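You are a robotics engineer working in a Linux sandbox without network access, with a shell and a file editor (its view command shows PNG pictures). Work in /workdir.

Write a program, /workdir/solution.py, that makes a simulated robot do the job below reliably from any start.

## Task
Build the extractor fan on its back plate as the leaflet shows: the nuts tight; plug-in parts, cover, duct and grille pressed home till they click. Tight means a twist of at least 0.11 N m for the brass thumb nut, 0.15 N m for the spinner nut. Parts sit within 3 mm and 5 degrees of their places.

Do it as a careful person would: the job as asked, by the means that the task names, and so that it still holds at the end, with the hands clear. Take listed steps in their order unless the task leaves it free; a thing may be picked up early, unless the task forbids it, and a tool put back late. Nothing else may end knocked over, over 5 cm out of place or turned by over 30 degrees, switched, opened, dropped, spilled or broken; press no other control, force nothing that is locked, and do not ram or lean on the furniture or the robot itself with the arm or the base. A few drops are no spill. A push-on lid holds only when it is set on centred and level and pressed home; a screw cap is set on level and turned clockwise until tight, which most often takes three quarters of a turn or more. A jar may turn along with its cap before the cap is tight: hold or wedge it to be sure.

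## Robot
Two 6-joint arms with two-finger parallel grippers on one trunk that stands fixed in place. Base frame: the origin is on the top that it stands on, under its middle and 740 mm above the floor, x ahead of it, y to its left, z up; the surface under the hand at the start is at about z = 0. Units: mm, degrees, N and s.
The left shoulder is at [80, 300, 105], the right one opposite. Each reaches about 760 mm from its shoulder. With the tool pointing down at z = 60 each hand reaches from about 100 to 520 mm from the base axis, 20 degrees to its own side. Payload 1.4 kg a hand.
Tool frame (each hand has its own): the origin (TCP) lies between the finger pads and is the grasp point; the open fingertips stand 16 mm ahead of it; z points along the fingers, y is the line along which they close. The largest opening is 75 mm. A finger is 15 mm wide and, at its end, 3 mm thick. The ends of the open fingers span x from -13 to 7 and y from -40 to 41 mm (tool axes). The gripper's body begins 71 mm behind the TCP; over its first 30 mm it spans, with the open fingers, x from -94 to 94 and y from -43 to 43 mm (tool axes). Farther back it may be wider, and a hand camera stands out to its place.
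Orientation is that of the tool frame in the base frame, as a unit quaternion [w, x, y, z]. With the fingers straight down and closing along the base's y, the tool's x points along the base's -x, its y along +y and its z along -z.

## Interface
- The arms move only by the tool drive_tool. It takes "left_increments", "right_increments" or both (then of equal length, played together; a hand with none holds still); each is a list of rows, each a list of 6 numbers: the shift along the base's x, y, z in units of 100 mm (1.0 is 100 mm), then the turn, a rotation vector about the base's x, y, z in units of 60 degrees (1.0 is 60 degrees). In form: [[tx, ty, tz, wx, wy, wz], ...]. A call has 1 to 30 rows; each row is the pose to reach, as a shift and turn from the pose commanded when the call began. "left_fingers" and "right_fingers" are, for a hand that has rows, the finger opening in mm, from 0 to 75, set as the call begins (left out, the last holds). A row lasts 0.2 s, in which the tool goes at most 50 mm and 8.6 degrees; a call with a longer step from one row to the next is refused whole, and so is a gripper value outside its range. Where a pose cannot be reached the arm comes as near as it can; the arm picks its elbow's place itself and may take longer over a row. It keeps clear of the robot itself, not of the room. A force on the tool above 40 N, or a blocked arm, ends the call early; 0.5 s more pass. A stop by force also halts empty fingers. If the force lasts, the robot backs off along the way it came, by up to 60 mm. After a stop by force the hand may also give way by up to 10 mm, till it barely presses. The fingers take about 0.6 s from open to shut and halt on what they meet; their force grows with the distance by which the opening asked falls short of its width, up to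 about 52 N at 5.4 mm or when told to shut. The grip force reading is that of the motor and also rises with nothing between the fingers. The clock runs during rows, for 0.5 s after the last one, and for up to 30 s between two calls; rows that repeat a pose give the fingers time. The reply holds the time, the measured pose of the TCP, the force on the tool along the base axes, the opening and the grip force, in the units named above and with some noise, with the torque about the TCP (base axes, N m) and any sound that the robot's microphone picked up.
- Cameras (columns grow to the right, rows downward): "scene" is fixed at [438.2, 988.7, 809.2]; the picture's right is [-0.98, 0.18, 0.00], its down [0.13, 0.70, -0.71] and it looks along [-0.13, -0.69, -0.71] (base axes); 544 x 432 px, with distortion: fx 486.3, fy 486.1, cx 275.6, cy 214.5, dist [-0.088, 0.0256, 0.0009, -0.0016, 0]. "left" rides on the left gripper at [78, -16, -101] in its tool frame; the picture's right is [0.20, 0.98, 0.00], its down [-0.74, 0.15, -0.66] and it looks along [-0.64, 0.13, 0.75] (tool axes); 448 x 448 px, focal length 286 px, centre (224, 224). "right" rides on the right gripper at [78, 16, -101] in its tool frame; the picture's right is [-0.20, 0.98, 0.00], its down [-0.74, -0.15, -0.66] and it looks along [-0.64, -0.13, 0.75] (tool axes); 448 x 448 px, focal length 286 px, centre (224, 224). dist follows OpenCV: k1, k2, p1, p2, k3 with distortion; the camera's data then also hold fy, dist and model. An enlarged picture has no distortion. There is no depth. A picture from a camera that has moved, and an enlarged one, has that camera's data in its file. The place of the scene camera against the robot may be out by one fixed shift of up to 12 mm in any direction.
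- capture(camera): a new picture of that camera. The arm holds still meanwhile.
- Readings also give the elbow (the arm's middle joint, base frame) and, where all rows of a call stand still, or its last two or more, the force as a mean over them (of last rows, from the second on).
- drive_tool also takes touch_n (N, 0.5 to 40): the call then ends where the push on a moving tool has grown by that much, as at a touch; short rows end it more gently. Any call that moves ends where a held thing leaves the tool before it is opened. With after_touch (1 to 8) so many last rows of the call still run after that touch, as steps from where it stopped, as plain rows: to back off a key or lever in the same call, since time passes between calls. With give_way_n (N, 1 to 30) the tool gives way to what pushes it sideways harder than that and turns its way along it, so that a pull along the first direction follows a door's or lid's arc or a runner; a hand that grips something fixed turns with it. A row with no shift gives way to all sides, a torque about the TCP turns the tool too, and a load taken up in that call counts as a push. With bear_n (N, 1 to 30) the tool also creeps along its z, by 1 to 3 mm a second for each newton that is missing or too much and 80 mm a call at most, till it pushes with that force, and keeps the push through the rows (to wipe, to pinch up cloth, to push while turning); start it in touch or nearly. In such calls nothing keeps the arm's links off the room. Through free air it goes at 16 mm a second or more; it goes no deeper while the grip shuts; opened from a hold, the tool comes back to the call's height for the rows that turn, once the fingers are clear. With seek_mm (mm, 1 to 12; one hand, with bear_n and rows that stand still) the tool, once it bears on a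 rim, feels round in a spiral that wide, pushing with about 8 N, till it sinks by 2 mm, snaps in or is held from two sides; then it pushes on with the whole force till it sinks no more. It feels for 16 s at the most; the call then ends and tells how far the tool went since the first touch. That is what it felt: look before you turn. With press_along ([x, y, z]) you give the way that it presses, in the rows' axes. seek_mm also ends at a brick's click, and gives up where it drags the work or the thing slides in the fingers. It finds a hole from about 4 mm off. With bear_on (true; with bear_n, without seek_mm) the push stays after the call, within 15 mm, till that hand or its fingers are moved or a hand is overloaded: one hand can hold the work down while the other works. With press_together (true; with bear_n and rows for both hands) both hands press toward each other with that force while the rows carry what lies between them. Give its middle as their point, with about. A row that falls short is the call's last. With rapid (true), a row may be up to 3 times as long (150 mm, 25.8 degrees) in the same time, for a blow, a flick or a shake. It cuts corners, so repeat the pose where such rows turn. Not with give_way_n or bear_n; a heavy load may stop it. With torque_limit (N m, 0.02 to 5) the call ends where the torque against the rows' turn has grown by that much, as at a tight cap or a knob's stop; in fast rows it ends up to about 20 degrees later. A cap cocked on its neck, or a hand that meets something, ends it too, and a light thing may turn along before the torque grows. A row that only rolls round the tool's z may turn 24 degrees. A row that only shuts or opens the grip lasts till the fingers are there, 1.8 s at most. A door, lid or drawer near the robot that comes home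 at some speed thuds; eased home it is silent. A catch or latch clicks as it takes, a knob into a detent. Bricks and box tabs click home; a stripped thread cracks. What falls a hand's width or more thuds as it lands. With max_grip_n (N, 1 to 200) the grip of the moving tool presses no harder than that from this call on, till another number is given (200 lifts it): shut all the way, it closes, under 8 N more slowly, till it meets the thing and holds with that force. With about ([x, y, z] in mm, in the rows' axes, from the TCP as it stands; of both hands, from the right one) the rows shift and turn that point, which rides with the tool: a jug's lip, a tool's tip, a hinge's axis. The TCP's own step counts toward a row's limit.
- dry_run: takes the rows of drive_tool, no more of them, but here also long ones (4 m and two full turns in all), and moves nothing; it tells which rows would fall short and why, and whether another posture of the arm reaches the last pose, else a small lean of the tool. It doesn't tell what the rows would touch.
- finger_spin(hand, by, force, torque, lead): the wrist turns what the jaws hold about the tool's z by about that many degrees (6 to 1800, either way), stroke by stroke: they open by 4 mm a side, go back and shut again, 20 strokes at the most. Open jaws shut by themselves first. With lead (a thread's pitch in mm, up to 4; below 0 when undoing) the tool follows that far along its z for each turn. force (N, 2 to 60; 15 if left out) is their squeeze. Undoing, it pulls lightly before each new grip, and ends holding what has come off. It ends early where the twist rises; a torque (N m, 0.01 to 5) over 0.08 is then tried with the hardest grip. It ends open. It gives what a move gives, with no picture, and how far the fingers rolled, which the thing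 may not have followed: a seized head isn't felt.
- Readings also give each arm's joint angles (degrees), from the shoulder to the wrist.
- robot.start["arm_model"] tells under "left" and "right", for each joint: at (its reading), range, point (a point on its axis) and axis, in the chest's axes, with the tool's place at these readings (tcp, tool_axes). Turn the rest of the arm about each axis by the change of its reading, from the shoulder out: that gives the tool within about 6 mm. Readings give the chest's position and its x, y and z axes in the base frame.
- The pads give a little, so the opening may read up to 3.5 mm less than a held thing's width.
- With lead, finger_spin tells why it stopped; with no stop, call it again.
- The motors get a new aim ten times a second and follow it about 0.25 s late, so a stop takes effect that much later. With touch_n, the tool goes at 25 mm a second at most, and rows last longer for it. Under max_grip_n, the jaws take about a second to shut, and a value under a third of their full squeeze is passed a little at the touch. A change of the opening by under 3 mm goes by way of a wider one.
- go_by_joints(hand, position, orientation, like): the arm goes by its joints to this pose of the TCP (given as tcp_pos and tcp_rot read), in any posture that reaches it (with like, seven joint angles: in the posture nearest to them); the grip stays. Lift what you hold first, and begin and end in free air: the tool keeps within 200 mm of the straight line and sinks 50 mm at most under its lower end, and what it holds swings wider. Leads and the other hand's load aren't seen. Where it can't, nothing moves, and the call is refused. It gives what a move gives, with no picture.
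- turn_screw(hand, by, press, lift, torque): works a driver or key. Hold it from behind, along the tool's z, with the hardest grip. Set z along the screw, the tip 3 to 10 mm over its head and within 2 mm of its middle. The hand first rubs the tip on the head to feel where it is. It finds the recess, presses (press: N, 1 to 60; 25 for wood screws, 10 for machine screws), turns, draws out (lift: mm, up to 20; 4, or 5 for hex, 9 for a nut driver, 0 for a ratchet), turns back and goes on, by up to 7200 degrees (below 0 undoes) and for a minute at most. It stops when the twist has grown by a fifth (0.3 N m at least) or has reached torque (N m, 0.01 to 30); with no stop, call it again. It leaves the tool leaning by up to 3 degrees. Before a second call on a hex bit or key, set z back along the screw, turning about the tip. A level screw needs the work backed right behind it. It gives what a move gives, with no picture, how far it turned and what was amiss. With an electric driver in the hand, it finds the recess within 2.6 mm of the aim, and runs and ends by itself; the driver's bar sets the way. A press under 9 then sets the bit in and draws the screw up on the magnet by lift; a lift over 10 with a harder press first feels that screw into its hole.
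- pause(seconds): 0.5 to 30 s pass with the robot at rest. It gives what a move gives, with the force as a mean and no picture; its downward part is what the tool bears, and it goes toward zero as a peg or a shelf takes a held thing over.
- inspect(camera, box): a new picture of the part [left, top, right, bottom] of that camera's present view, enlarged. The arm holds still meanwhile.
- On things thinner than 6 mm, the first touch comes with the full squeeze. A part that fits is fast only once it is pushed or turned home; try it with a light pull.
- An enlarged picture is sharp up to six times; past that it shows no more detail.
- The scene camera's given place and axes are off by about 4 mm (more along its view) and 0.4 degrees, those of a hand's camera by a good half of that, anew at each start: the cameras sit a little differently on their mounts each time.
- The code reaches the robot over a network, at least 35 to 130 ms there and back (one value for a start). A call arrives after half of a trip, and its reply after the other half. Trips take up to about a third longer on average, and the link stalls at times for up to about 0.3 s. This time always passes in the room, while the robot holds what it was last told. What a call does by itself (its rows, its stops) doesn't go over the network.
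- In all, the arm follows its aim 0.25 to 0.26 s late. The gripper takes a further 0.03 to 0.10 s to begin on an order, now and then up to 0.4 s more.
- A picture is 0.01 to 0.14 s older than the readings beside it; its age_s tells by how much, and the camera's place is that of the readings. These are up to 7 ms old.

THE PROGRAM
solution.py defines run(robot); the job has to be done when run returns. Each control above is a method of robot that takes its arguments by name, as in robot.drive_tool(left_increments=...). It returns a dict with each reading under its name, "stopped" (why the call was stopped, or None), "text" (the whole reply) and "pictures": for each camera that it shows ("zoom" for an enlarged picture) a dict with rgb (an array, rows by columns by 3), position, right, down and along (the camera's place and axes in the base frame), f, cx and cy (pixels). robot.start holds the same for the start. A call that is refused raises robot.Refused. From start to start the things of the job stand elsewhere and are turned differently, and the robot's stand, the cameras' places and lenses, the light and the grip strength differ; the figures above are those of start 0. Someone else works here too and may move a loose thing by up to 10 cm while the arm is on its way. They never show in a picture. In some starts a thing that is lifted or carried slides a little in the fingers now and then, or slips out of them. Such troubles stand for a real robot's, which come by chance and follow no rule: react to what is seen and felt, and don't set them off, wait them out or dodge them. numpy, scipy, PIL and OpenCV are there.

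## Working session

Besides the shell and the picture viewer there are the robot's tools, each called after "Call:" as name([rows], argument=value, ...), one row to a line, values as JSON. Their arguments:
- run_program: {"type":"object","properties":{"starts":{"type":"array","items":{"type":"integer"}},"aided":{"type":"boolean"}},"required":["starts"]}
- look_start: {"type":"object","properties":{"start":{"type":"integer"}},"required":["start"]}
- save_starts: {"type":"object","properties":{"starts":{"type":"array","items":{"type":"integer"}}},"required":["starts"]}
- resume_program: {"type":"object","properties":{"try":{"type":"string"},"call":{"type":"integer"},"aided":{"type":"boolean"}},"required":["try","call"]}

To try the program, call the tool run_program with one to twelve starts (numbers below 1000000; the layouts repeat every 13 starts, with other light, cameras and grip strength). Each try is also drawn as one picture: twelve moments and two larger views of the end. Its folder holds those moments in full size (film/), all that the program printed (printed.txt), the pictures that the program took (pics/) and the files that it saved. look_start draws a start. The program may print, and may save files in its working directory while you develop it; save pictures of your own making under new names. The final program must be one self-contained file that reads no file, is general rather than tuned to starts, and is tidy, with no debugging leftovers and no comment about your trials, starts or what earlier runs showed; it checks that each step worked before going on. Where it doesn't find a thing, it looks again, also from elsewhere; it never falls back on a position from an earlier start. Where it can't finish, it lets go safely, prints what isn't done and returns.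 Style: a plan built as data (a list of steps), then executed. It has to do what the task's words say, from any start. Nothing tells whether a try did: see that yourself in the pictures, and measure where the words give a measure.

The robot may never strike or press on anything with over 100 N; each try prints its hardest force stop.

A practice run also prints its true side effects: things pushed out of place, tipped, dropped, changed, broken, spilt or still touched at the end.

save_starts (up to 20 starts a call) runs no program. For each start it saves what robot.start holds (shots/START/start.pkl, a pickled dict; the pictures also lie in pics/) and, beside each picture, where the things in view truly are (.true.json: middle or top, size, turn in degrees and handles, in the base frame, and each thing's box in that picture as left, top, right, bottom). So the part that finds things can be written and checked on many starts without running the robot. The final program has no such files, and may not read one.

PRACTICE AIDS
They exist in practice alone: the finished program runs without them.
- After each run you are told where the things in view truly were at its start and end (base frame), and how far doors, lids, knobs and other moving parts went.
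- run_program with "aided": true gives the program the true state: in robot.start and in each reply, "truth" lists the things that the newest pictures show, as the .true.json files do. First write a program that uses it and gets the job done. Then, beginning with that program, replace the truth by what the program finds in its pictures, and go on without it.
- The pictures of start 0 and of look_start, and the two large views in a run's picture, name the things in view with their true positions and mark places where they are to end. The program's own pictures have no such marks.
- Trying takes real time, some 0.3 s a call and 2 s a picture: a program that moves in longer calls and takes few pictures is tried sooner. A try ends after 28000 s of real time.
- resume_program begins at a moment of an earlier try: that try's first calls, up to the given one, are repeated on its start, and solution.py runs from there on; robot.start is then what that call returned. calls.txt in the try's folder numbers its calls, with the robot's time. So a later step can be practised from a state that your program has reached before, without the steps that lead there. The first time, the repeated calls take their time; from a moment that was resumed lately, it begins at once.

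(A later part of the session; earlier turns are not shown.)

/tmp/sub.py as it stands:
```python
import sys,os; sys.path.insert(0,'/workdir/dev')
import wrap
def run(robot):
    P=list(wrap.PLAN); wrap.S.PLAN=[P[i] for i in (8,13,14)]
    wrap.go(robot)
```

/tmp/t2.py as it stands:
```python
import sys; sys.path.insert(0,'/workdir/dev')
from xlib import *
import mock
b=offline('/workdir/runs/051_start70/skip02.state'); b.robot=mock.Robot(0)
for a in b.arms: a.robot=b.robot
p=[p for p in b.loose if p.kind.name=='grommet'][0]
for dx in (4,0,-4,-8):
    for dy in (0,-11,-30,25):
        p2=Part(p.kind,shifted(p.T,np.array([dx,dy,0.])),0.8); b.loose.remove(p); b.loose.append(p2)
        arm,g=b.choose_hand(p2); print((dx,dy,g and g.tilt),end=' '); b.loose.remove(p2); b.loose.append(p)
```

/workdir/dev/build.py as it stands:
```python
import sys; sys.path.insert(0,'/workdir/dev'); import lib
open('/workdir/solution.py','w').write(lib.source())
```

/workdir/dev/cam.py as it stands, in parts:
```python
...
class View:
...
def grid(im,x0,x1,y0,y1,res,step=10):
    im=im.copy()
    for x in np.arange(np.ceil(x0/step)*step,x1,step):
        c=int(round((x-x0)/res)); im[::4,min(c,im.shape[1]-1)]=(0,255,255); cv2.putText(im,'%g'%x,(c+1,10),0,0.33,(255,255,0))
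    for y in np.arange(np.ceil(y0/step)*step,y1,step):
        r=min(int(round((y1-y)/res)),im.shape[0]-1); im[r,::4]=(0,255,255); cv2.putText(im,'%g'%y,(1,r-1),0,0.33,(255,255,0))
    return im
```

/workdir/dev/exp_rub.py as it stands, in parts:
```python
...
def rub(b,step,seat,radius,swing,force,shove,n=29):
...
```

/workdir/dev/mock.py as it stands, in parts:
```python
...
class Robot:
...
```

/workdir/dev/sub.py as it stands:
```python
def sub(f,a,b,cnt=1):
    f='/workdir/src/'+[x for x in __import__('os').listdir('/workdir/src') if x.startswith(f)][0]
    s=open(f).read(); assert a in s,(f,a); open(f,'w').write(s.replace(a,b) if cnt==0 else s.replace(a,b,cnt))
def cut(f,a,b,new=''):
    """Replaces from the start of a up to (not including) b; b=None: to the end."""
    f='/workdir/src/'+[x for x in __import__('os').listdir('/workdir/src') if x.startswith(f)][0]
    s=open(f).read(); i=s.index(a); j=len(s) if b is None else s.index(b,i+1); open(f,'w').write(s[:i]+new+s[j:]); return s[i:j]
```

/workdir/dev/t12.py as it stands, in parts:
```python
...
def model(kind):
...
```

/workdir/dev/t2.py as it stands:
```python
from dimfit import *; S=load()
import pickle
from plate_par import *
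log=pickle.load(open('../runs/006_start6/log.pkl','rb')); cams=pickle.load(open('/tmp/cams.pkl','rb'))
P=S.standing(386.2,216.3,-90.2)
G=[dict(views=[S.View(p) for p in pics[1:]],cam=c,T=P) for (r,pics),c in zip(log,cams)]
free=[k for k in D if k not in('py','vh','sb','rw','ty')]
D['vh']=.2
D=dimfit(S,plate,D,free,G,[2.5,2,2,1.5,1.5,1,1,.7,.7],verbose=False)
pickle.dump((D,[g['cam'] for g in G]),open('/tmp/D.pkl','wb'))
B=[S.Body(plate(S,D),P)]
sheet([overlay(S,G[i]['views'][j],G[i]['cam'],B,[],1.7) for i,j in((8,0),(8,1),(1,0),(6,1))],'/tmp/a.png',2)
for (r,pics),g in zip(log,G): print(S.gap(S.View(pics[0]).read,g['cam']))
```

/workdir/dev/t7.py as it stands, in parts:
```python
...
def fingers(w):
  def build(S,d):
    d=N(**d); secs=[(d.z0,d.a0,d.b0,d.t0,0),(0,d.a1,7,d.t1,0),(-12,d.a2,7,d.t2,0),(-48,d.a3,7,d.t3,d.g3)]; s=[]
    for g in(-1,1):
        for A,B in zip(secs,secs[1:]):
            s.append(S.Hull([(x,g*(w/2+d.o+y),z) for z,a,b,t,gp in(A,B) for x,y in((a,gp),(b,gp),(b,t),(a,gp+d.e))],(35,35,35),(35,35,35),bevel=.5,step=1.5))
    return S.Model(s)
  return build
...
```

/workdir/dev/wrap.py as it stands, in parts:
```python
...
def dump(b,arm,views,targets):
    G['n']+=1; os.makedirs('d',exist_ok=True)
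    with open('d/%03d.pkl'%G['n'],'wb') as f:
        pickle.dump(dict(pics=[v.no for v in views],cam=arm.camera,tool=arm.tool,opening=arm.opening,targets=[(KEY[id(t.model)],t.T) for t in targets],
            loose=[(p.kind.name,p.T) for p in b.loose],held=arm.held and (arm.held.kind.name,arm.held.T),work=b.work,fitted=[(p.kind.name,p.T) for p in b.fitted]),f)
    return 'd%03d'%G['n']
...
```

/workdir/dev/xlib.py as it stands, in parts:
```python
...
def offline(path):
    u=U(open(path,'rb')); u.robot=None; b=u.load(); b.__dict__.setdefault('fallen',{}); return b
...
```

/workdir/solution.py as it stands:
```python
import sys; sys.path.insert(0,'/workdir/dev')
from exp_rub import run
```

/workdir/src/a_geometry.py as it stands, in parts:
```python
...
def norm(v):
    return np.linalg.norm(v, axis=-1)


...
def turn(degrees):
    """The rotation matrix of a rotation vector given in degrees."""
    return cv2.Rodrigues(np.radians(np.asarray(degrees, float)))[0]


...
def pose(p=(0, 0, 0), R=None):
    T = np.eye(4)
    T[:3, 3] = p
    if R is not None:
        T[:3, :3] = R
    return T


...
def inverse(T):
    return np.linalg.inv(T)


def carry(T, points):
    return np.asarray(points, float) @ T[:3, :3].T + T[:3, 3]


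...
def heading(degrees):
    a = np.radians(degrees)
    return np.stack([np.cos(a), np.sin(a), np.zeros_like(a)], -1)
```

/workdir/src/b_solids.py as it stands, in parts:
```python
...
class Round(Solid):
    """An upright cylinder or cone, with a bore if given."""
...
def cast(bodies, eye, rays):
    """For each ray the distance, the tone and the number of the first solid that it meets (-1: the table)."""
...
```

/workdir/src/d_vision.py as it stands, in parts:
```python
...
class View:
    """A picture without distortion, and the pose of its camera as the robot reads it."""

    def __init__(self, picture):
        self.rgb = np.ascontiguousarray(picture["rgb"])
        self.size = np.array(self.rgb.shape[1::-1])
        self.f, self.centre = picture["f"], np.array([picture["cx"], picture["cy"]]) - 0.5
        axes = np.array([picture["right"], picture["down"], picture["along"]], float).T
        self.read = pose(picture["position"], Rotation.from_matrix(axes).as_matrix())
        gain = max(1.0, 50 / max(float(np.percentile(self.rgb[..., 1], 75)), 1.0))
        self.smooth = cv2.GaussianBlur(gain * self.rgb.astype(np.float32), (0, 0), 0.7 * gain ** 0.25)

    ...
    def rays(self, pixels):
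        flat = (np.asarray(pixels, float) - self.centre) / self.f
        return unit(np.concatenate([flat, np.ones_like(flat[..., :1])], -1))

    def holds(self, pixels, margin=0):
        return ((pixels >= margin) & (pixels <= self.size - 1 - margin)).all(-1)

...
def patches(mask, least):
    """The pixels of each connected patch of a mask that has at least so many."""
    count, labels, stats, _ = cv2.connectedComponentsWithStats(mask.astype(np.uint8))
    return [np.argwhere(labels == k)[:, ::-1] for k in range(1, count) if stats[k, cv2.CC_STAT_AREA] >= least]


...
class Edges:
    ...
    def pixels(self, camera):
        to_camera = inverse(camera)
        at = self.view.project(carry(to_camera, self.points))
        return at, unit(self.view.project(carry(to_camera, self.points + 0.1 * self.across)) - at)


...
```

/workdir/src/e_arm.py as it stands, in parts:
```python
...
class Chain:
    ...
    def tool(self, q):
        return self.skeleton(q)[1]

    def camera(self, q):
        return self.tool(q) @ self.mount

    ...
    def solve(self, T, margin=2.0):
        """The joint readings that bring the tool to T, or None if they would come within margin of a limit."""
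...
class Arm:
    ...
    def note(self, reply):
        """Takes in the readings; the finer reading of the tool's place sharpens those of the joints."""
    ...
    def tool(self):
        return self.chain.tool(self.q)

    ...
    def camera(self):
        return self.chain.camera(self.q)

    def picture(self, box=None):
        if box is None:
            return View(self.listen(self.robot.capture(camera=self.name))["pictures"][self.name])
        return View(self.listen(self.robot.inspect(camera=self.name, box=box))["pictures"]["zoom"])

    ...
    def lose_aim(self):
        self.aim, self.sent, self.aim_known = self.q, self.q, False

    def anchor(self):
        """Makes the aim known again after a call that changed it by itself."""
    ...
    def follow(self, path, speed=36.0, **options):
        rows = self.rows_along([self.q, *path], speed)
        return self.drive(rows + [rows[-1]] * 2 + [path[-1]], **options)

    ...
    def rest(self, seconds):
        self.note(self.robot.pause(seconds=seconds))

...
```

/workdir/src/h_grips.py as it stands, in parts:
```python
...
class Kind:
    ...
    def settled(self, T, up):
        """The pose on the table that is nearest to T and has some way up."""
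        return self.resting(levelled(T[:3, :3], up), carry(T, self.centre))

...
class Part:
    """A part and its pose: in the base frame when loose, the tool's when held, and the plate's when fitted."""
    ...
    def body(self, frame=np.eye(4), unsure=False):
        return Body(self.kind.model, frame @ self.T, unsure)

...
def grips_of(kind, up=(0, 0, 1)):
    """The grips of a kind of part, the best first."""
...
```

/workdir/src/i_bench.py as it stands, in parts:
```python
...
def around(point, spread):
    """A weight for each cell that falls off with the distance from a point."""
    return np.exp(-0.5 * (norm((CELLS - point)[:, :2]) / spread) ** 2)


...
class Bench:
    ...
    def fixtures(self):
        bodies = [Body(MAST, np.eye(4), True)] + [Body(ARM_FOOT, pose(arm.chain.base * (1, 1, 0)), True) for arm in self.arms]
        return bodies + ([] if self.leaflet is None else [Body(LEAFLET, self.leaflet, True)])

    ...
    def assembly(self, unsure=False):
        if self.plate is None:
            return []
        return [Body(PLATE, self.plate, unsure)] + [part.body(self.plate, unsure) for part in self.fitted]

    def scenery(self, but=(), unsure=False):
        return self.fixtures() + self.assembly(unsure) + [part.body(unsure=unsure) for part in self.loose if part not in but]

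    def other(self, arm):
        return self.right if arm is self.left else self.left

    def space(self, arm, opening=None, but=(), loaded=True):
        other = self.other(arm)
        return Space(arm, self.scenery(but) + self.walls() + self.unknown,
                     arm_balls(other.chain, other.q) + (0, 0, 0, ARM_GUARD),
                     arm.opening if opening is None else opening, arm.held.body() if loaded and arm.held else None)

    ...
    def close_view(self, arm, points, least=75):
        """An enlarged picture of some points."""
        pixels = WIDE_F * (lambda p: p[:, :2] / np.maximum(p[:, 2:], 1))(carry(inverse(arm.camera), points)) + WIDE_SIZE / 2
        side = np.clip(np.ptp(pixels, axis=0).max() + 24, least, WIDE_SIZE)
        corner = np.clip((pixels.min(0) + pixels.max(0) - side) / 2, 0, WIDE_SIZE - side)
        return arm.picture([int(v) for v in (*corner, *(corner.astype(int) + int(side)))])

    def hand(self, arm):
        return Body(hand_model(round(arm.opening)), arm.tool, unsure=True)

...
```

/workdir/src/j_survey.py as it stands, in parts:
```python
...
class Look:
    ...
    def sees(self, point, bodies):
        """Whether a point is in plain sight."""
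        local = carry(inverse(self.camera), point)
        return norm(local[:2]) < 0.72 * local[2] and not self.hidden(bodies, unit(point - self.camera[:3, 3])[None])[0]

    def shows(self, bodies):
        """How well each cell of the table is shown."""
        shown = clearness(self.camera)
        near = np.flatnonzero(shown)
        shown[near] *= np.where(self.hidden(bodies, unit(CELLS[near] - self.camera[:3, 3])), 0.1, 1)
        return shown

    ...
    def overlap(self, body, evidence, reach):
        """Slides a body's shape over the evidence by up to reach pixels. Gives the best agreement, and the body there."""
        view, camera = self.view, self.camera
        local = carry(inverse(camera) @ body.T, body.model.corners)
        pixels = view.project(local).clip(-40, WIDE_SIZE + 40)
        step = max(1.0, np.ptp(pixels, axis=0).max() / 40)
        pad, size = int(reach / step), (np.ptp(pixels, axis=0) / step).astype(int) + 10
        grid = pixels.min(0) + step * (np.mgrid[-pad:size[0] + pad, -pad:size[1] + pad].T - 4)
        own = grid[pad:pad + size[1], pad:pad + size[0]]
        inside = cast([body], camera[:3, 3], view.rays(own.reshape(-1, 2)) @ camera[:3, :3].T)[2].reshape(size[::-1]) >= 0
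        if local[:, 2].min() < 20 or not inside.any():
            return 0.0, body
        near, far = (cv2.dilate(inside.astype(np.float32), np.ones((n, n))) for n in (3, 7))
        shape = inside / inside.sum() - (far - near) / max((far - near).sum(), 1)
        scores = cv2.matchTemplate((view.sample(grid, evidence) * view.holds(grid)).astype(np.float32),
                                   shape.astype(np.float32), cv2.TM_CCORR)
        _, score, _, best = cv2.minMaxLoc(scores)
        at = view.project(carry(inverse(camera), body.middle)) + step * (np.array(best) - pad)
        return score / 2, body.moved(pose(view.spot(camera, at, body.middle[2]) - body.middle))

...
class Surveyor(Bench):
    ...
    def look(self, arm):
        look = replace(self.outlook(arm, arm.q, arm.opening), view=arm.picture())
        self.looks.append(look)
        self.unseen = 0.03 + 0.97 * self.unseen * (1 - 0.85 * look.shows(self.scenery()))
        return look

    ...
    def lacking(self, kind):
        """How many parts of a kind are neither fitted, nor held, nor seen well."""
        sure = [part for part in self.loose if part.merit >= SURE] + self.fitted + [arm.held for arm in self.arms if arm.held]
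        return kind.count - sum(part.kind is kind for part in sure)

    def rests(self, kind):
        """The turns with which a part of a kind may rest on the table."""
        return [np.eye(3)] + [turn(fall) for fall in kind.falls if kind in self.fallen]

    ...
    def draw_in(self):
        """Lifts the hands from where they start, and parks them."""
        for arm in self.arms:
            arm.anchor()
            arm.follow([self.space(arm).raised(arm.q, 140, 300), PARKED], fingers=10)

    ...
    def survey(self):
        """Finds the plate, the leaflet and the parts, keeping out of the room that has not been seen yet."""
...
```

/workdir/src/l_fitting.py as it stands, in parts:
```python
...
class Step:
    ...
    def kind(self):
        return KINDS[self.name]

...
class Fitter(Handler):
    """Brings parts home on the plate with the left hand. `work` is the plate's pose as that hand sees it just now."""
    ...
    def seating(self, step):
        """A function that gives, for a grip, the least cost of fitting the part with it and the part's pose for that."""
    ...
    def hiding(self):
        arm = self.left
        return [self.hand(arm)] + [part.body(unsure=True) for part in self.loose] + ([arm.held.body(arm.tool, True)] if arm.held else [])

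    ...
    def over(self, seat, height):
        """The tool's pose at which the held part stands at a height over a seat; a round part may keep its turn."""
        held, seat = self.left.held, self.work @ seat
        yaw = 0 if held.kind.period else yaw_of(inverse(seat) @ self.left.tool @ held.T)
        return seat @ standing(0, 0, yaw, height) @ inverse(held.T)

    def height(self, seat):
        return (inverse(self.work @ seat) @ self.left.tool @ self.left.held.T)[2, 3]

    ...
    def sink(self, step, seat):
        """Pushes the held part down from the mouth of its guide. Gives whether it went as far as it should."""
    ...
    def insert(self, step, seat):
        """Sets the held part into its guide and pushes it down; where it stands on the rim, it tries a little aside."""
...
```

```bash
cd /workdir && python dev/build.py && python - <<'EOF'
import ast,re,collections
s=open('solution.py').read(); t=ast.parse(s)
words=collections.Counter(re.findall(r'[A-Za-z_]\w*',re.sub(r'""".*?"""|#[^\n]*','',s,flags=re.S)))
for n in ast.walk(t):
    if isinstance(n,(ast.FunctionDef,ast.ClassDef)) and words[n.name]<2: print('unused def',n.name)
    if isinstance(n,ast.Name) and isinstance(n.ctx,ast.Store) and words[n.id]<2: print('unused name',n.id)
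    if isinstance(n,ast.Attribute) and isinstance(n.ctx,ast.Store) and words[n.attr]<2: print('unused attr',n.attr)
    if isinstance(n,ast.alias) and words[(n.asname or n.name).split('.')[0]]<2: print('unused import',n.name)
    if isinstance(n,ast.FunctionDef):
        loads={m.id for m in ast.walk(n) if isinstance(m,ast.Name) and isinstance(m.ctx,ast.Load)}
        for m in ast.walk(n):
            if isinstance(m,ast.Name) and isinstance(m.ctx,ast.Store) and m.id not in loads and m.id!='_': print('unused local',n.name,m.id)
        for a in n.args.args:
            if a.arg not in loads and a.arg!='self': print('unused arg',n.name,a.arg)
L=s.split('\n'); print(len(L),'lines', sum(len(l)>120 for l in L),'over 120')
for i,l in enumerate(L):
    if len(l)>120: print(i+1,len(l),l.strip()[:200])
EOF
```

```text
unused def run
unused arg outline eye
unused attr read
2526 lines 55 over 120
324 124 solids += [block((x - 10, x + 10), (sign * 69, sign * 85.2), (12, DECK + 1.8), STEEL, bevel=0.8) for x in (-58, 55)]
346 122 return Model([Round(58.5, 0, 7.8, WHITE, bore=54.65, bevel=0.3), Round(62.5, 7.8, 10.3, WHITE, bore=54.65, bevel=0.3),
371 122 Hull([(x + dx, dy, z) for x, z in ((0, 100), (-110, 480)) for dx in (-26, 26) for dy in (-26, 26)], BLACK)])
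389 124 + [block((-60, 7), (sign * opening / 2, sign * wide), (-62, -48), BLACK, traced=False) for sign in (-1, 1)]
786 124 """Plays joint aims as rows, with more rows where a step is too long. Gives the reason of an early stop, or None."""
892 123 self.drive([self.q + only * (share * step + lead) for share in (0.4, 0.7, 0.9, 1, 1)] + [self.q + only * step])
1018 129 return np.c_[np.vstack([hand, wrist_motor, middle, links]), [22, 16, 16, 48, 42, 42, 42, 36, 36, 36, 42, 50, 42, 38, 38, 42]]
1033 124 limit = min(limit, (np.where(to_box[near] > 0, np.maximum(apart, to_box[near]), apart) - radii[near]).min())
1143 123 return [Hold((0, 0, height + 5 * bool(skew)), heading(azimuth), along_y if azimuth % 180 else along_x, abs(skew), skew)
1186 123 """Of a pose and one that looks the same upside down, that in which the part's top points more or less some way."""
1285 125 """The grips at a hold on a part in whose frame `up` points up. A grip is tilted about the line along which it closes."""
1354 126 bodies = [Body(MAST, np.eye(4), True)] + [Body(ARM_FOOT, pose(arm.chain.base * (1, 1, 0)), True) for arm in self.arms]
1366 125 return self.fixtures() + self.assembly(unsure) + [part.body(unsure=unsure) for part in self.loose if part not in but]
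1390 121 """Makes sure that the held part is still between the fingers; one that hangs by its end is taken to hang low."""
1431 124 pixels = WIDE_F * (lambda p: p[:, :2] / np.maximum(p[:, 2:], 1))(carry(inverse(arm.camera), points)) + WIDE_SIZE / 2
1446 125 LEAFLET_FACE = np.array([(x, -96.5 + 151.5 * s, 265 * s) for x in range(-205, 206, 10) for s in np.linspace(0.01, 0.99, 30)])
1490 121 hidden = self.hidden(bodies, self.view.rays(grid.reshape(-1, 2)) @ self.camera[:3, :3].T).reshape(grid.shape[:2])
1508 122 """Slides a body's shape over the evidence by up to reach pixels. Gives the best agreement, and the body there."""
1516 122 inside = cast([body], camera[:3, 3], view.rays(own.reshape(-1, 2)) @ camera[:3, :3].T)[2].reshape(size[::-1]) >= 0
1535 134 result = fit([self.view], self.camera, [body], [self.hand] + others, pose(body.middle), [6, 6, 1, 0.2, 0.2, 12], [5, 3, 2, 1])
1538 138 return Part(kind, kind.settled(result.move @ body.T, rest[2]), score * result.match * nearness * (0.9 + 0.1 * max(rest[2, 2], 0)))
1545 121 for patch in patches(cv2.morphologyEx((evidence > 0).astype(np.uint8), cv2.MORPH_OPEN, np.ones((2, 2))), 25):
1547 129 near = (norm(spots - camera[:3, 3]) < 620) & (abs(spots - CELLS.mean(0)) < np.ptp(CELLS, axis=0) / 2 + 40).all(1)
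1554 129 tiles = np.unique((patch[near] - patch[near].min(0)) // int(3.5 * reach), axis=0, return_inverse=True)[1].ravel()
1567 123 a, b = sorted(view.spot(camera, np.array(ends), 0), key=lambda p: -np.arctan2(*(p - camera[:3, 3])[1::-1]))
1580 134 return (self.view.sample(pixels, evidence.astype(np.float32)) * size * self.view.holds(pixels) * (local[..., 2] > 20)).mean(1)
1594 145 for azimuth, r, z, tilt, yaw in product(range(-75, 91, 15), (200, 270, 350, 430, 510), (160, 240), (0, 15, 30, 45), (-100, -50, 0, 50, 100)):
1596 137 q = chain.solve(pose(chain.base + r * heading(azimuth) + z * Z, turn(Z * azimuth) @ turn(-Y * tilt) @ turn(Z * yaw) @ DOWN), 5.0)
1637 123 return self.unseen * (chance + sum(150 * (1 - part.merit) ** 4 * around(part.T[:3, 3], 25) for part in self.loose))
1648 121 for k in islice((k for k in np.argsort(-ease * (shown @ interest)) if space.free(postures[k], 30, 100)), 25):
1649 129 options.append((ease[k] * self.outlook(arm, postures[k], 10).shows(self.scenery()) @ interest, arm, postures[k]))
1658 126 sure = [part for part in self.loose if part.merit >= SURE] + self.fitted + [arm.held for arm in self.arms if arm.held]
1667 121 others = self.fixtures() + self.assembly(True) + [arm.held.body(arm.tool, True) for arm in self.arms if arm.held]
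1677 126 self.sift(list(look.parts({kind: self.rests(kind) for kind in kinds if self.lacking(kind) > 0}, others)), look, least)
1684 136 twins = [other for other in self.loose if other.kind is part.kind and norm(other.centre - part.centre) < part.kind.bulk / 2]
1699 122 rests = [part.T[:3, :3]] + [rest for rest in self.rests(kind) if kind in self.fallen and rest[2] @ part.up < 0.99]
1716 125 if part.merit < SURE and self.lacking(part.kind) > 0 and look.sees(part.body().middle, self.scenery(but=[part])):
1736 130 return sorted((part for part in self.loose if part.kind is kind and part.merit >= SURE), key=lambda part: -part.merit)
1832 122 """Yields options of finite cost, the cheapest first. Their costs add up, and are reckoned only as they are needed."""
1870 121 """The cost of a grip where the part stands: room, the camera's sight of the part, and failures with its like."""
1907 122 """Fits the held part to a picture, as if it had slipped so. Gives its pose in the tool's frame, and the match."""
1909 130 result = fit([view], arm.camera, [arm.held.body(tool)], [self.hand(arm)] + others, tool @ pose(PINCH), prior, spans, slip)
1913 126 """Follows the held part if it has crept, slid or swung between the fingers. Gives how well it matches the picture."""
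1920 129 T, better = max((self.fit_held(arm, view, others, prior, spans, slip) for slip in slips), key=lambda fit: fit[1])
1970 122 arm.held.T = self.fit_held(arm, view, others, [3, 1.5, 2, 0.7, 1.5, 1.5], [4, 2.5, 2, 1.5, 1, 1, 0.6, 0.6])[0]
2163 121 """A function that gives, for a grip, the least cost of fitting the part with it and the part's pose for that."""
2198 124 self.choose_grip(arm, part, lambda grip: 0.0 if grip.ends @ part.up < 0.5 else np.inf) for arm in self.arms)
2208 125 self.bring_near(min(parts, key=lambda part: min(norm(part.centre - arm.chain.base) for arm in self.arms)), handy)
2215 123 points = carry(entry, corners * (1, 1, 0)), carry(arm.tool @ arm.held.T if arm.held else self.work @ seat, corners)
2220 121 found = fit(views, arm.camera, bodies, others, entry, doubt * np.repeat([1, 0.2], 3), [2 * doubt, 1.5, 1.2, 0.8])
2239 137 return [self.hand(arm)] + [part.body(unsure=True) for part in self.loose] + ([arm.held.body(arm.tool, True)] if arm.held else [])
2244 132 found = fit(views, self.left.camera, [part.body(self.work)], self.hiding() + rest, self.work @ part.T, doubt, [2, 1.2, 0.8])
2284 127 """Rubs the held part round, with a light push, on the mouth of its guide; an edge that hangs beside it is drawn in."""
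2345 123 """Turns the held nut down by long strokes, gripped too lightly to do harm, and tightens it by short, firm ones."""
2374 135 by, twist = stroke(yaw() - (5 if twists and twists[-1] > step.twist else 10), 3, 0, 0 if twists else 6, max_grip_n=200)
```

```bash
cd /workdir && cp solution.py /tmp/before.py && cat > /tmp/e.py <<'EOF'
import sys,os,re; sys.path.insert(0,'/workdir/dev')
from sub import *
FILES=sorted(os.listdir('/workdir/src'))
def anywhere(a,b):
    hits=[f for f in FILES if f.endswith('.py') and a in open('/workdir/src/'+f).read()]
    assert len(hits)==1,(a,hits); assert open('/workdir/src/'+hits[0]).read().count(a)==1,a; sub(hits[0],a,b)
def brk(left,right):
    """Breaks the line between left and right (a space between), aligned with the innermost open bracket."""
    a=left+' '+right
    f=[f for f in FILES if f.endswith('.py') and a in open('/workdir/src/'+f).read()]; assert len(f)==1,(a,f)
    s=open('/workdir/src/'+f[0]).read(); assert s.count(a)==1,a; i=s.index(a)+len(left); depth=0; j=i
    while True:
        j-=1
        if s[j] in ')]}': depth+=1
        if s[j] in '([{':
            if not depth: break
            depth-=1
    assert i-j<400,a
    col=j-s.rfind('\n',0,j)
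    open('/workdir/src/'+f[0],'w').write(s[:i]+'\n'+' '*col+s[i+1:])
brk('STEEL, bevel=0.8)','for x in (-58, 55)')
brk('Round(58.5, 0, 7.8, WHITE, bore=54.65, bevel=0.3),','Round(62.5')
brk('for x, z in ((0, 100), (-110, 480))','for dx in')
anywhere('''BLACK, traced=False) for sign in (-1, 1)]''','''BLACK, traced=False)
                    for sign in (-1, 1)]''')
anywhere('Plays joint aims as rows, with more rows where a step is too long. Gives the reason of an early stop, or None.','Plays joint aims as rows, with more rows where a step is too long. Gives why it stopped early, or None.')
brk('for share in (0.4, 0.7, 0.9, 1, 1)]','+ [self.q')
brk('middle, links]),','[22, 16')
brk('limit = min(limit,','(np.where(to_box')
brk('5 * bool(skew)), heading(azimuth),','along_y if')
anywhere("Of a pose and one that looks the same upside down, that in which the part's top points more or less some way.","Of a pose and its like upside down, the one in which the part's top points more or less some way.")
anywhere('The grips at a hold on a part in whose frame `up` points up. A grip is tilted about the line along which it closes.','The grips at a hold on a part in whose frame `up` points up, tilted about the line along which they close.')
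brk('(1, 1, 0)), True)','for arm in self.arms]')
anywhere('''return self.fixtures() + self.assembly(unsure) + [part.body(unsure=unsure) for part in self.loose if part not in but]''','''return (self.fixtures() + self.assembly(unsure)
                + [part.body(unsure=unsure) for part in self.loose if part not in but])''')
anywhere('Makes sure that the held part is still between the fingers; one that hangs by its end is taken to hang low.','Makes sure that the held part is still in the fingers; one that hangs by its end is taken to hang low.')
brk('(lambda p: p[:, :2] /','np.maximum(p[:, 2:], 1))') if 0 else None
brk('265 * s)','for x in range(-205')
anywhere("Slides a body's shape over the evidence by up to reach pixels. Gives the best agreement, and the body there.","Slides a body's shape over the evidence by up to reach pixels. Gives the best score, and the body there.")
brk('[self.hand] + others, pose(body.middle),','[6, 6, 1')
brk('kind.settled(result.move @ body.T, rest[2]),','score * result')
anywhere('''near = (norm(spots - camera[:3, 3]) < 620) & (abs(spots - CELLS.mean(0)) < np.ptp(CELLS, axis=0) / 2 + 40).all(1)''','''near = ((norm(spots - camera[:3, 3]) < 620)
                        & (abs(spots - CELLS.mean(0)) < np.ptp(CELLS, axis=0) / 2 + 40).all(1))''')
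brk('// int(3.5 * reach),','axis=0, return_inverse')
brk('np.array(ends), 0),','key=lambda p')
brk('evidence.astype(np.float32)) * size','* self.view.holds(pixels)')
brk('(200, 270, 350, 430, 510), (160, 240),','(0, 15, 30, 45)')
brk('r * heading(azimuth) + z * Z,','turn(Z * azimuth)')
brk('around(part.T[:3, 3], 25)','for part in self.loose))')
brk('np.argsort(-ease * (shown @ interest))','if space.free')
brk('.shows(self.scenery()) @ interest,','arm, postures[k]')
anywhere('''sure = [part for part in self.loose if part.merit >= SURE] + self.fitted + [arm.held for arm in self.arms if arm.held]''','''sure = ([part for part in self.loose if part.merit >= SURE] + self.fitted
                + [arm.held for arm in self.arms if arm.held])''')
anywhere('''others = self.fixtures() + self.assembly(True) + [arm.held.body(arm.tool, True) for arm in self.arms if arm.held]''','''others = (self.fixtures() + self.assembly(True)
                  + [arm.held.body(arm.tool, True) for arm in self.arms if arm.held])''')
brk('if self.lacking(kind) > 0}, others)),','look, least')
brk('twins = [other for other in self.loose','if other.kind')
brk('[rest for rest in self.rests(kind)','if kind in self.fallen')
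anywhere('''if part.merit < SURE and self.lacking(part.kind) > 0 and look.sees(part.body().middle, self.scenery(but=[part])):''','''if (part.merit < SURE and self.lacking(part.kind) > 0
                    and look.sees(part.body().middle, self.scenery(but=[part]))):''')
brk('part.merit >= SURE),','key=lambda part: -part.merit')
anywhere('Yields options of finite cost, the cheapest first. Their costs add up, and are reckoned only as they are needed.','Yields options of finite cost, the cheapest first. Their costs add up, and are reckoned only as needed.')
anywhere("The cost of a grip where the part stands: room, the camera's sight of the part, and failures with its like.","The cost of a grip where the part stands: room, the camera's sight of it, and failures of like grips.")
anywhere("Fits the held part to a picture, as if it had slipped so. Gives its pose in the tool's frame, and the match.","Fits the held part to a picture, as if it had slipped so. Gives its pose in the hand, and the match.")
brk('[self.hand(arm)] + others, tool @ pose(PINCH),','prior, spans')
anywhere('Follows the held part if it has crept, slid or swung between the fingers. Gives how well it matches the picture.','Follows the held part if it has crept, slid or swung between the fingers. Gives how well it matches.')
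brk('for slip in slips),','key=lambda fit')
brk('[3, 1.5, 2, 0.7, 1.5, 1.5],','[4, 2.5, 2')
anywhere("A function that gives, for a grip, the least cost of fitting the part with it and the part's pose for that.","A function that gives, for a grip, the least cost of fitting the part with it, and the part's pose.")
brk('< 0.5 else np.inf)','for arm in self.arms)') if 0 else anywhere('''< 0.5 else np.inf) for arm in self.arms)''','''< 0.5 else np.inf)
                for arm in self.arms)''')
brk('for arm in self.arms)),','handy)')
anywhere('''points = carry(entry, corners * (1, 1, 0)), carry(arm.tool @ arm.held.T if arm.held else self.work @ seat, corners)''','''points = (carry(entry, corners * (1, 1, 0)),
                  carry(arm.tool @ arm.held.T if arm.held else self.work @ seat, corners))''')
brk('doubt * np.repeat([1, 0.2], 3),','[2 * doubt')
anywhere('''return [self.hand(arm)] + [part.body(unsure=True) for part in self.loose] + ([arm.held.body(arm.tool, True)] if arm.held else [])''','''return ([self.hand(arm)] + [part.body(unsure=True) for part in self.loose]
                + ([arm.held.body(arm.tool, True)] if arm.held else []))''')
brk('self.hiding() + rest, self.work @ part.T,','doubt, [2')
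anywhere('Rubs the held part round, with a light push, on the mouth of its guide; an edge that hangs beside it is drawn in.','Rubs the held part lightly round on the mouth of its guide; an edge that hangs beside it is drawn in.')
anywhere('Turns the held nut down by long strokes, gripped too lightly to do harm, and tightens it by short, firm ones.','Turns the held nut down by long strokes with a light grip, and tightens it by short, firm ones.')
brk('else 10), 3, 0,','0 if twists else 6')
EOF
python /tmp/e.py && python dev/build.py && cat > dev/same.py <<'EOF'
import ast,sys
def d(p):
    t=ast.parse(open(p).read())
    for n in ast.walk(t):
        if isinstance(n,(ast.Module,ast.FunctionDef,ast.ClassDef)) and ast.get_docstring(n): n.body=n.body[1:]
    return ast.dump(t)
print('same' if d(sys.argv[1])==d(sys.argv[2]) else 'DIFFERENT')
for i,l in enumerate(open(sys.argv[2]).read().split('\n')):
    if len(l)>120: print(i+1,len(l),l.strip()[:200])
EOF
python dev/same.py /tmp/before.py solution.py; grep -n "\.read\b" dev/*.py | cut -c1-120 | head
```

```text
same
1441 124 pixels = WIDE_F * (lambda p: p[:, :2] / np.maximum(p[:, 2:], 1))(carry(inverse(arm.camera), points)) + WIDE_SIZE / 2
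1501 121 hidden = self.hidden(bodies, self.view.rays(grid.reshape(-1, 2)) @ self.camera[:3, :3].T).reshape(grid.shape[:2])
1527 122 inside = cast([body], camera[:3, 3], view.rays(own.reshape(-1, 2)) @ camera[:3, :3].T)[2].reshape(size[::-1]) >= 0
1558 121 for patch in patches(cv2.morphologyEx((evidence > 0).astype(np.uint8), cv2.MORPH_OPEN, np.ones((2, 2))), 25):
dev/d.py:15:    q=arm.ideal.solve(v.read@inverse(nominal),-9)
dev/exp1.py:53:    pickle.dump(([(n,q,dict(rgb=v.rgb,f=v.f,cx=224,cy=224,position=v.read[:3,3],right=v.read[:3,0],down=v
dev/exp2.py:44:        log.append((a.name,a.q,d,tag,dict(rgb=v.rgb,f=v.f,cx=224,cy=224,position=v.read[:3,3],right=v.rea
dev/lib.py:3:def source(): return ''.join(open(f).read() for f in sorted(glob.glob('/workdir/src/*.py')))
dev/same.py:3:    t=ast.parse(open(p).read())
dev/same.py:8:for i,l in enumerate(open(sys.argv[2]).read().split('\n')):
dev/sub.py:3:    s=open(f).read(); assert a in s,(f,a); open(f,'w').write(s.replace(a,b) if cnt==0 else s.replace(a,b,cn
dev/sub.py:7:    s=open(f).read(); i=s.index(a); j=len(s) if b is None else s.index(b,i+1); open(f,'w').write(s[:i]+new+
dev/t1.py:8:    vs=[S.View(p) for p in pics]; cam=vs[0].read; B=[S.Body(M,P)]
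dev/t11.py:14:    dq=[S.gap(S.Chain(n).camera(q),S.View(p).read) for n,q,p,g,r in log]; print('  read-vs-q',np.std(dq[:1
```

```bash
cd /workdir && head -12 dev/mock.py | cut -c1-200; cat dev/lib.py | head -12 | cut -c1-200; cat > /tmp/e.py <<'EOF'
import sys,os,re; sys.path.insert(0,'/workdir/dev')
from sub import *
sub('i_','''        pixels = WIDE_F * (lambda p: p[:, :2] / np.maximum(p[:, 2:], 1))(carry(inverse(arm.camera), points)) + WIDE_SIZE / 2
''','''        local = carry(inverse(arm.camera), points)
        pixels = WIDE_F * local[:, :2] / np.maximum(local[:, 2:], 1) + WIDE_SIZE / 2
''')
sub('j_','''        hidden = self.hidden(bodies, self.view.rays(grid.reshape(-1, 2)) @ self.camera[:3, :3].T).reshape(grid.shape[:2])
''','''        rays = self.view.rays(grid.reshape(-1, 2)) @ self.camera[:3, :3].T
        hidden = self.hidden(bodies, rays).reshape(grid.shape[:2])
''')
sub('j_','''        own = grid[pad:pad + size[1], pad:pad + size[0]]
        inside = cast([body], camera[:3, 3], view.rays(own.reshape(-1, 2)) @ camera[:3, :3].T)[2].reshape(size[::-1]) >= 0
''','''        rays = view.rays(grid[pad:pad + size[1], pad:pad + size[0]].reshape(-1, 2)) @ camera[:3, :3].T
        inside = cast([body], camera[:3, 3], rays)[2].reshape(size[::-1]) >= 0
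''')
sub('j_','''            for patch in patches(cv2.morphologyEx((evidence > 0).astype(np.uint8), cv2.MORPH_OPEN, np.ones((2, 2))), 25):
''','''            mask = cv2.morphologyEx((evidence > 0).astype(np.uint8), cv2.MORPH_OPEN, np.ones((2, 2)))
            for patch in patches(mask, 25):
''')
sub('d_','''        axes = np.array([picture["right"], picture["down"], picture["along"]], float).T
        self.read = pose(picture["position"], Rotation.from_matrix(axes).as_matrix())
''','')
sub('d_','A picture without distortion, and the pose of its camera as the robot reads it.','A picture without distortion.')
EOF
python /tmp/e.py; cat >> dev/mock.py <<'EOF'
_vi=S.View.__init__
def _init(self,p):
    _vi(self,p); self.read=S.pose(p["position"],S.Rotation.from_matrix(S.np.array([p["right"],p["down"],p["along"]],float).T).as_matrix())
S.View.__init__=_init
EOF
python dev/build.py; python dev/same.py solution.py solution.py; timeout 100 python /tmp/t2.py | head -c 300; ls dev/t*.py | tr '\n' ' '; grep -ln "survey()" dev/t*.py
```

```text
"""Offline stand-in for the robot: kinematics, dead bands, ray-cast pictures. Catches crashes only."""
import sys,json,runpy,os,time; sys.path.insert(0,'/workdir/dev')
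import lib,numpy as np,cv2; S=lib.load()
from scipy.spatial.transform import Rotation
NAMES={'motor grommet':'grommet','fan motor':'motor','impeller':'impeller','brass thumb nut':'thumb nut','spinner nut':'spinner nut','motor capacitor':'capacitor','timer module':'timer','damp sensor':
def truth_bodies(truth):
    out=[]
    for t in truth:
        T=S.standing(*t['centre'][:2],t['yaw'])
        if 'leaflet' in t['name']: out.append(S.Body(S.LEAFLET,T))
        elif t['name'] in NAMES: out.append(S.Body(S.MODELS[NAMES[t['name']]],T@S.pose((0,-11*(t['name']=='fan motor'),0))))
    return out
import glob,types,sys,os,numpy as np,cv2,importlib.util
from PIL import Image
def source(): return ''.join(open(f).read() for f in sorted(glob.glob('/workdir/src/*.py')))
def load():
    if 'S_mod' in sys.modules: return sys.modules['S_mod']
    path='S_src.py' if '/runs/' in os.getcwd() and os.path.exists('solution.py') and not os.path.exists('S_src.py') else '/tmp/S_%d.py'%os.getpid()
    open(path,'w').write(source()); sys.dont_write_bytecode=True
    spec=importlib.util.spec_from_file_location('S_mod',os.path.abspath(path)); m=importlib.util.module_from_spec(spec); sys.modules['S_mod']=m; spec.loader.exec_module(m); return m
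np.set_printoptions(precision=2,suppress=True,linewidth=200)
def overlay(S,view,cam,targets,others,scale=1,col=(0,255,255),im=None):
    if im is None: im=cv2.resize(view.rgb,None,fx=scale,fy=scale,interpolation=cv2.INTER_CUBIC)
    for t in targets:
same
(4, 0, 31) (4, -11, 31) (4, -30, 31) (4, 25, 31) (0, 0, 31) (0, -11, 31) (0, -30, 31) (0, 25, 31) (-4, 0, None) (-4, -11, None) (-4, -30, None) (-4, 25, None) (-8, 0, None) (-8, -11, None) (-8, -30, None) (-8, 25, None) dev/t1.py dev/t10.py dev/t11.py dev/t12.py dev/t13.py dev/t14.py dev/t15.py dev/t16.py dev/t17.py dev/t18.py dev/t19.py dev/t2.py dev/t20.py dev/t21.py dev/t22.py dev/t23.py dev/t24.py dev/t25.py dev/t26.py dev/t27.py dev/t3.py dev/t4.py dev/t5.py dev/t6.py dev/t7.py dev/t8.py dev/t9.py 
```

```bash
cd /workdir && cat > /tmp/t3.py <<'EOF'
import sys; sys.path.insert(0,'/workdir/dev')
from xlib import *
import mock
r=mock.Robot(3); b=Fitter(r); t=time.time(); b.draw_in(); b.survey()
print(len(b.loose),[p.kind.name for p in b.loose],time.time()-t)
step=PLAN[10]; b.work=b.plate; arm=b.left; sea=b.seating(step)
g=next(g for g in grips_of(step.kind) if sea(g)[0]<np.inf); seat=sea(g)[1]
arm.hold=g; arm.held=Part(step.kind,inverse(g.T),0.8); b.check_hold=lambda a:None
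arm.follow([arm.chain.solve(b.over(seat,5))]); b.sight=lambda *a:None
print(b.sink(step,seat),b.height(seat)); b.rub(step,seat); print('rub ok')
print(b.close_view(arm,carry(arm.tool@arm.held.T,step.kind.model.corners)).size)
EOF
timeout 400 python /tmp/t3.py 2>&1 | tail -8
```

```text
                                                               ~~~~~~~~~~~^^
  File "/tmp/S_2473.py", line 763, in picture
    return View(self.listen(self.robot.capture(camera=self.name))["pictures"][self.name])
                ~~~~~~~~~~~^^^^^^^^^^^^^^^^^^^^^^^^^^^^^^^^^^^^^^
  File "/tmp/S_2473.py", line 738, in listen
    for line in reply["text"].splitlines():
                ~~~~~^^^^^^^^
KeyError: 'text'
```

```bash
cd /workdir && sed -i 's/^r=mock.Robot(3)/Arm.listen=lambda a,r:r\nr=mock.Robot(3)/' /tmp/t3.py && timeout 500 python /tmp/t3.py 2>&1 | tail -8
```

```text
12 ['spinner nut', 'timer', 'grommet', 'cover', 'motor', 'grille', 'grommet', 'thumb nut', 'duct', 'thumb nut', 'impeller', 'capacitor'] 110.89202523231506
Traceback (most recent call last):
  File "/tmp/t3.py", line 8, in <module>
    g=next(g for g in grips_of(step.kind) if sea(g)[0]<np.inf); seat=sea(g)[1]
StopIteration
```

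```bash
cd /workdir && cat > /tmp/t3.py <<'EOF'
import sys; sys.path.insert(0,'/workdir/dev')
from xlib import *
import mock
Arm.listen=lambda a,r:r
b=offline('/workdir/runs/051_start72/s09.state'); b.robot=mock.Robot(0)
for a in b.arms: a.robot=b.robot; a.note(b.robot.start); a.lose_aim(); a.anchor()
step=PLAN[10]; b.work=b.plate; arm=b.left; sea=b.seating(step)
g=next(g for g in grips_of(step.kind) if sea(g)[0]<np.inf); seat=sea(g)[1]
arm.hold=g; arm.held=Part(step.kind,inverse(g.T),0.8); b.check_hold=lambda a:None
arm.follow([arm.chain.solve(b.over(seat,5))]); b.sight=lambda *a:None
print(b.sink(step,seat),b.height(seat)); b.rub(step,seat); print('rub ok',b.height(seat))
print(b.close_view(arm,carry(arm.tool@arm.held.T,step.kind.model.corners)).size)
EOF
timeout 400 python /tmp/t3.py 2>&1 | tail -8; python dev/build.py; cp -r src backup/src_055; cp solution.py backup/solution_055.py; grep -n "open(\|workdir\|import " solution.py
```

```text
True -18.513594536269352
rub ok -9.714055261937844
[448 448]
7:from collections import deque
8:from contextlib import suppress
9:from dataclasses import dataclass, replace
10:from functools import cached_property, lru_cache
11:from heapq import heappop, heappush
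12:from itertools import islice, product
14:import cv2
15:import numpy as np
16:from scipy.spatial import ConvexHull
17:from scipy.spatial.transform import Rotation
```

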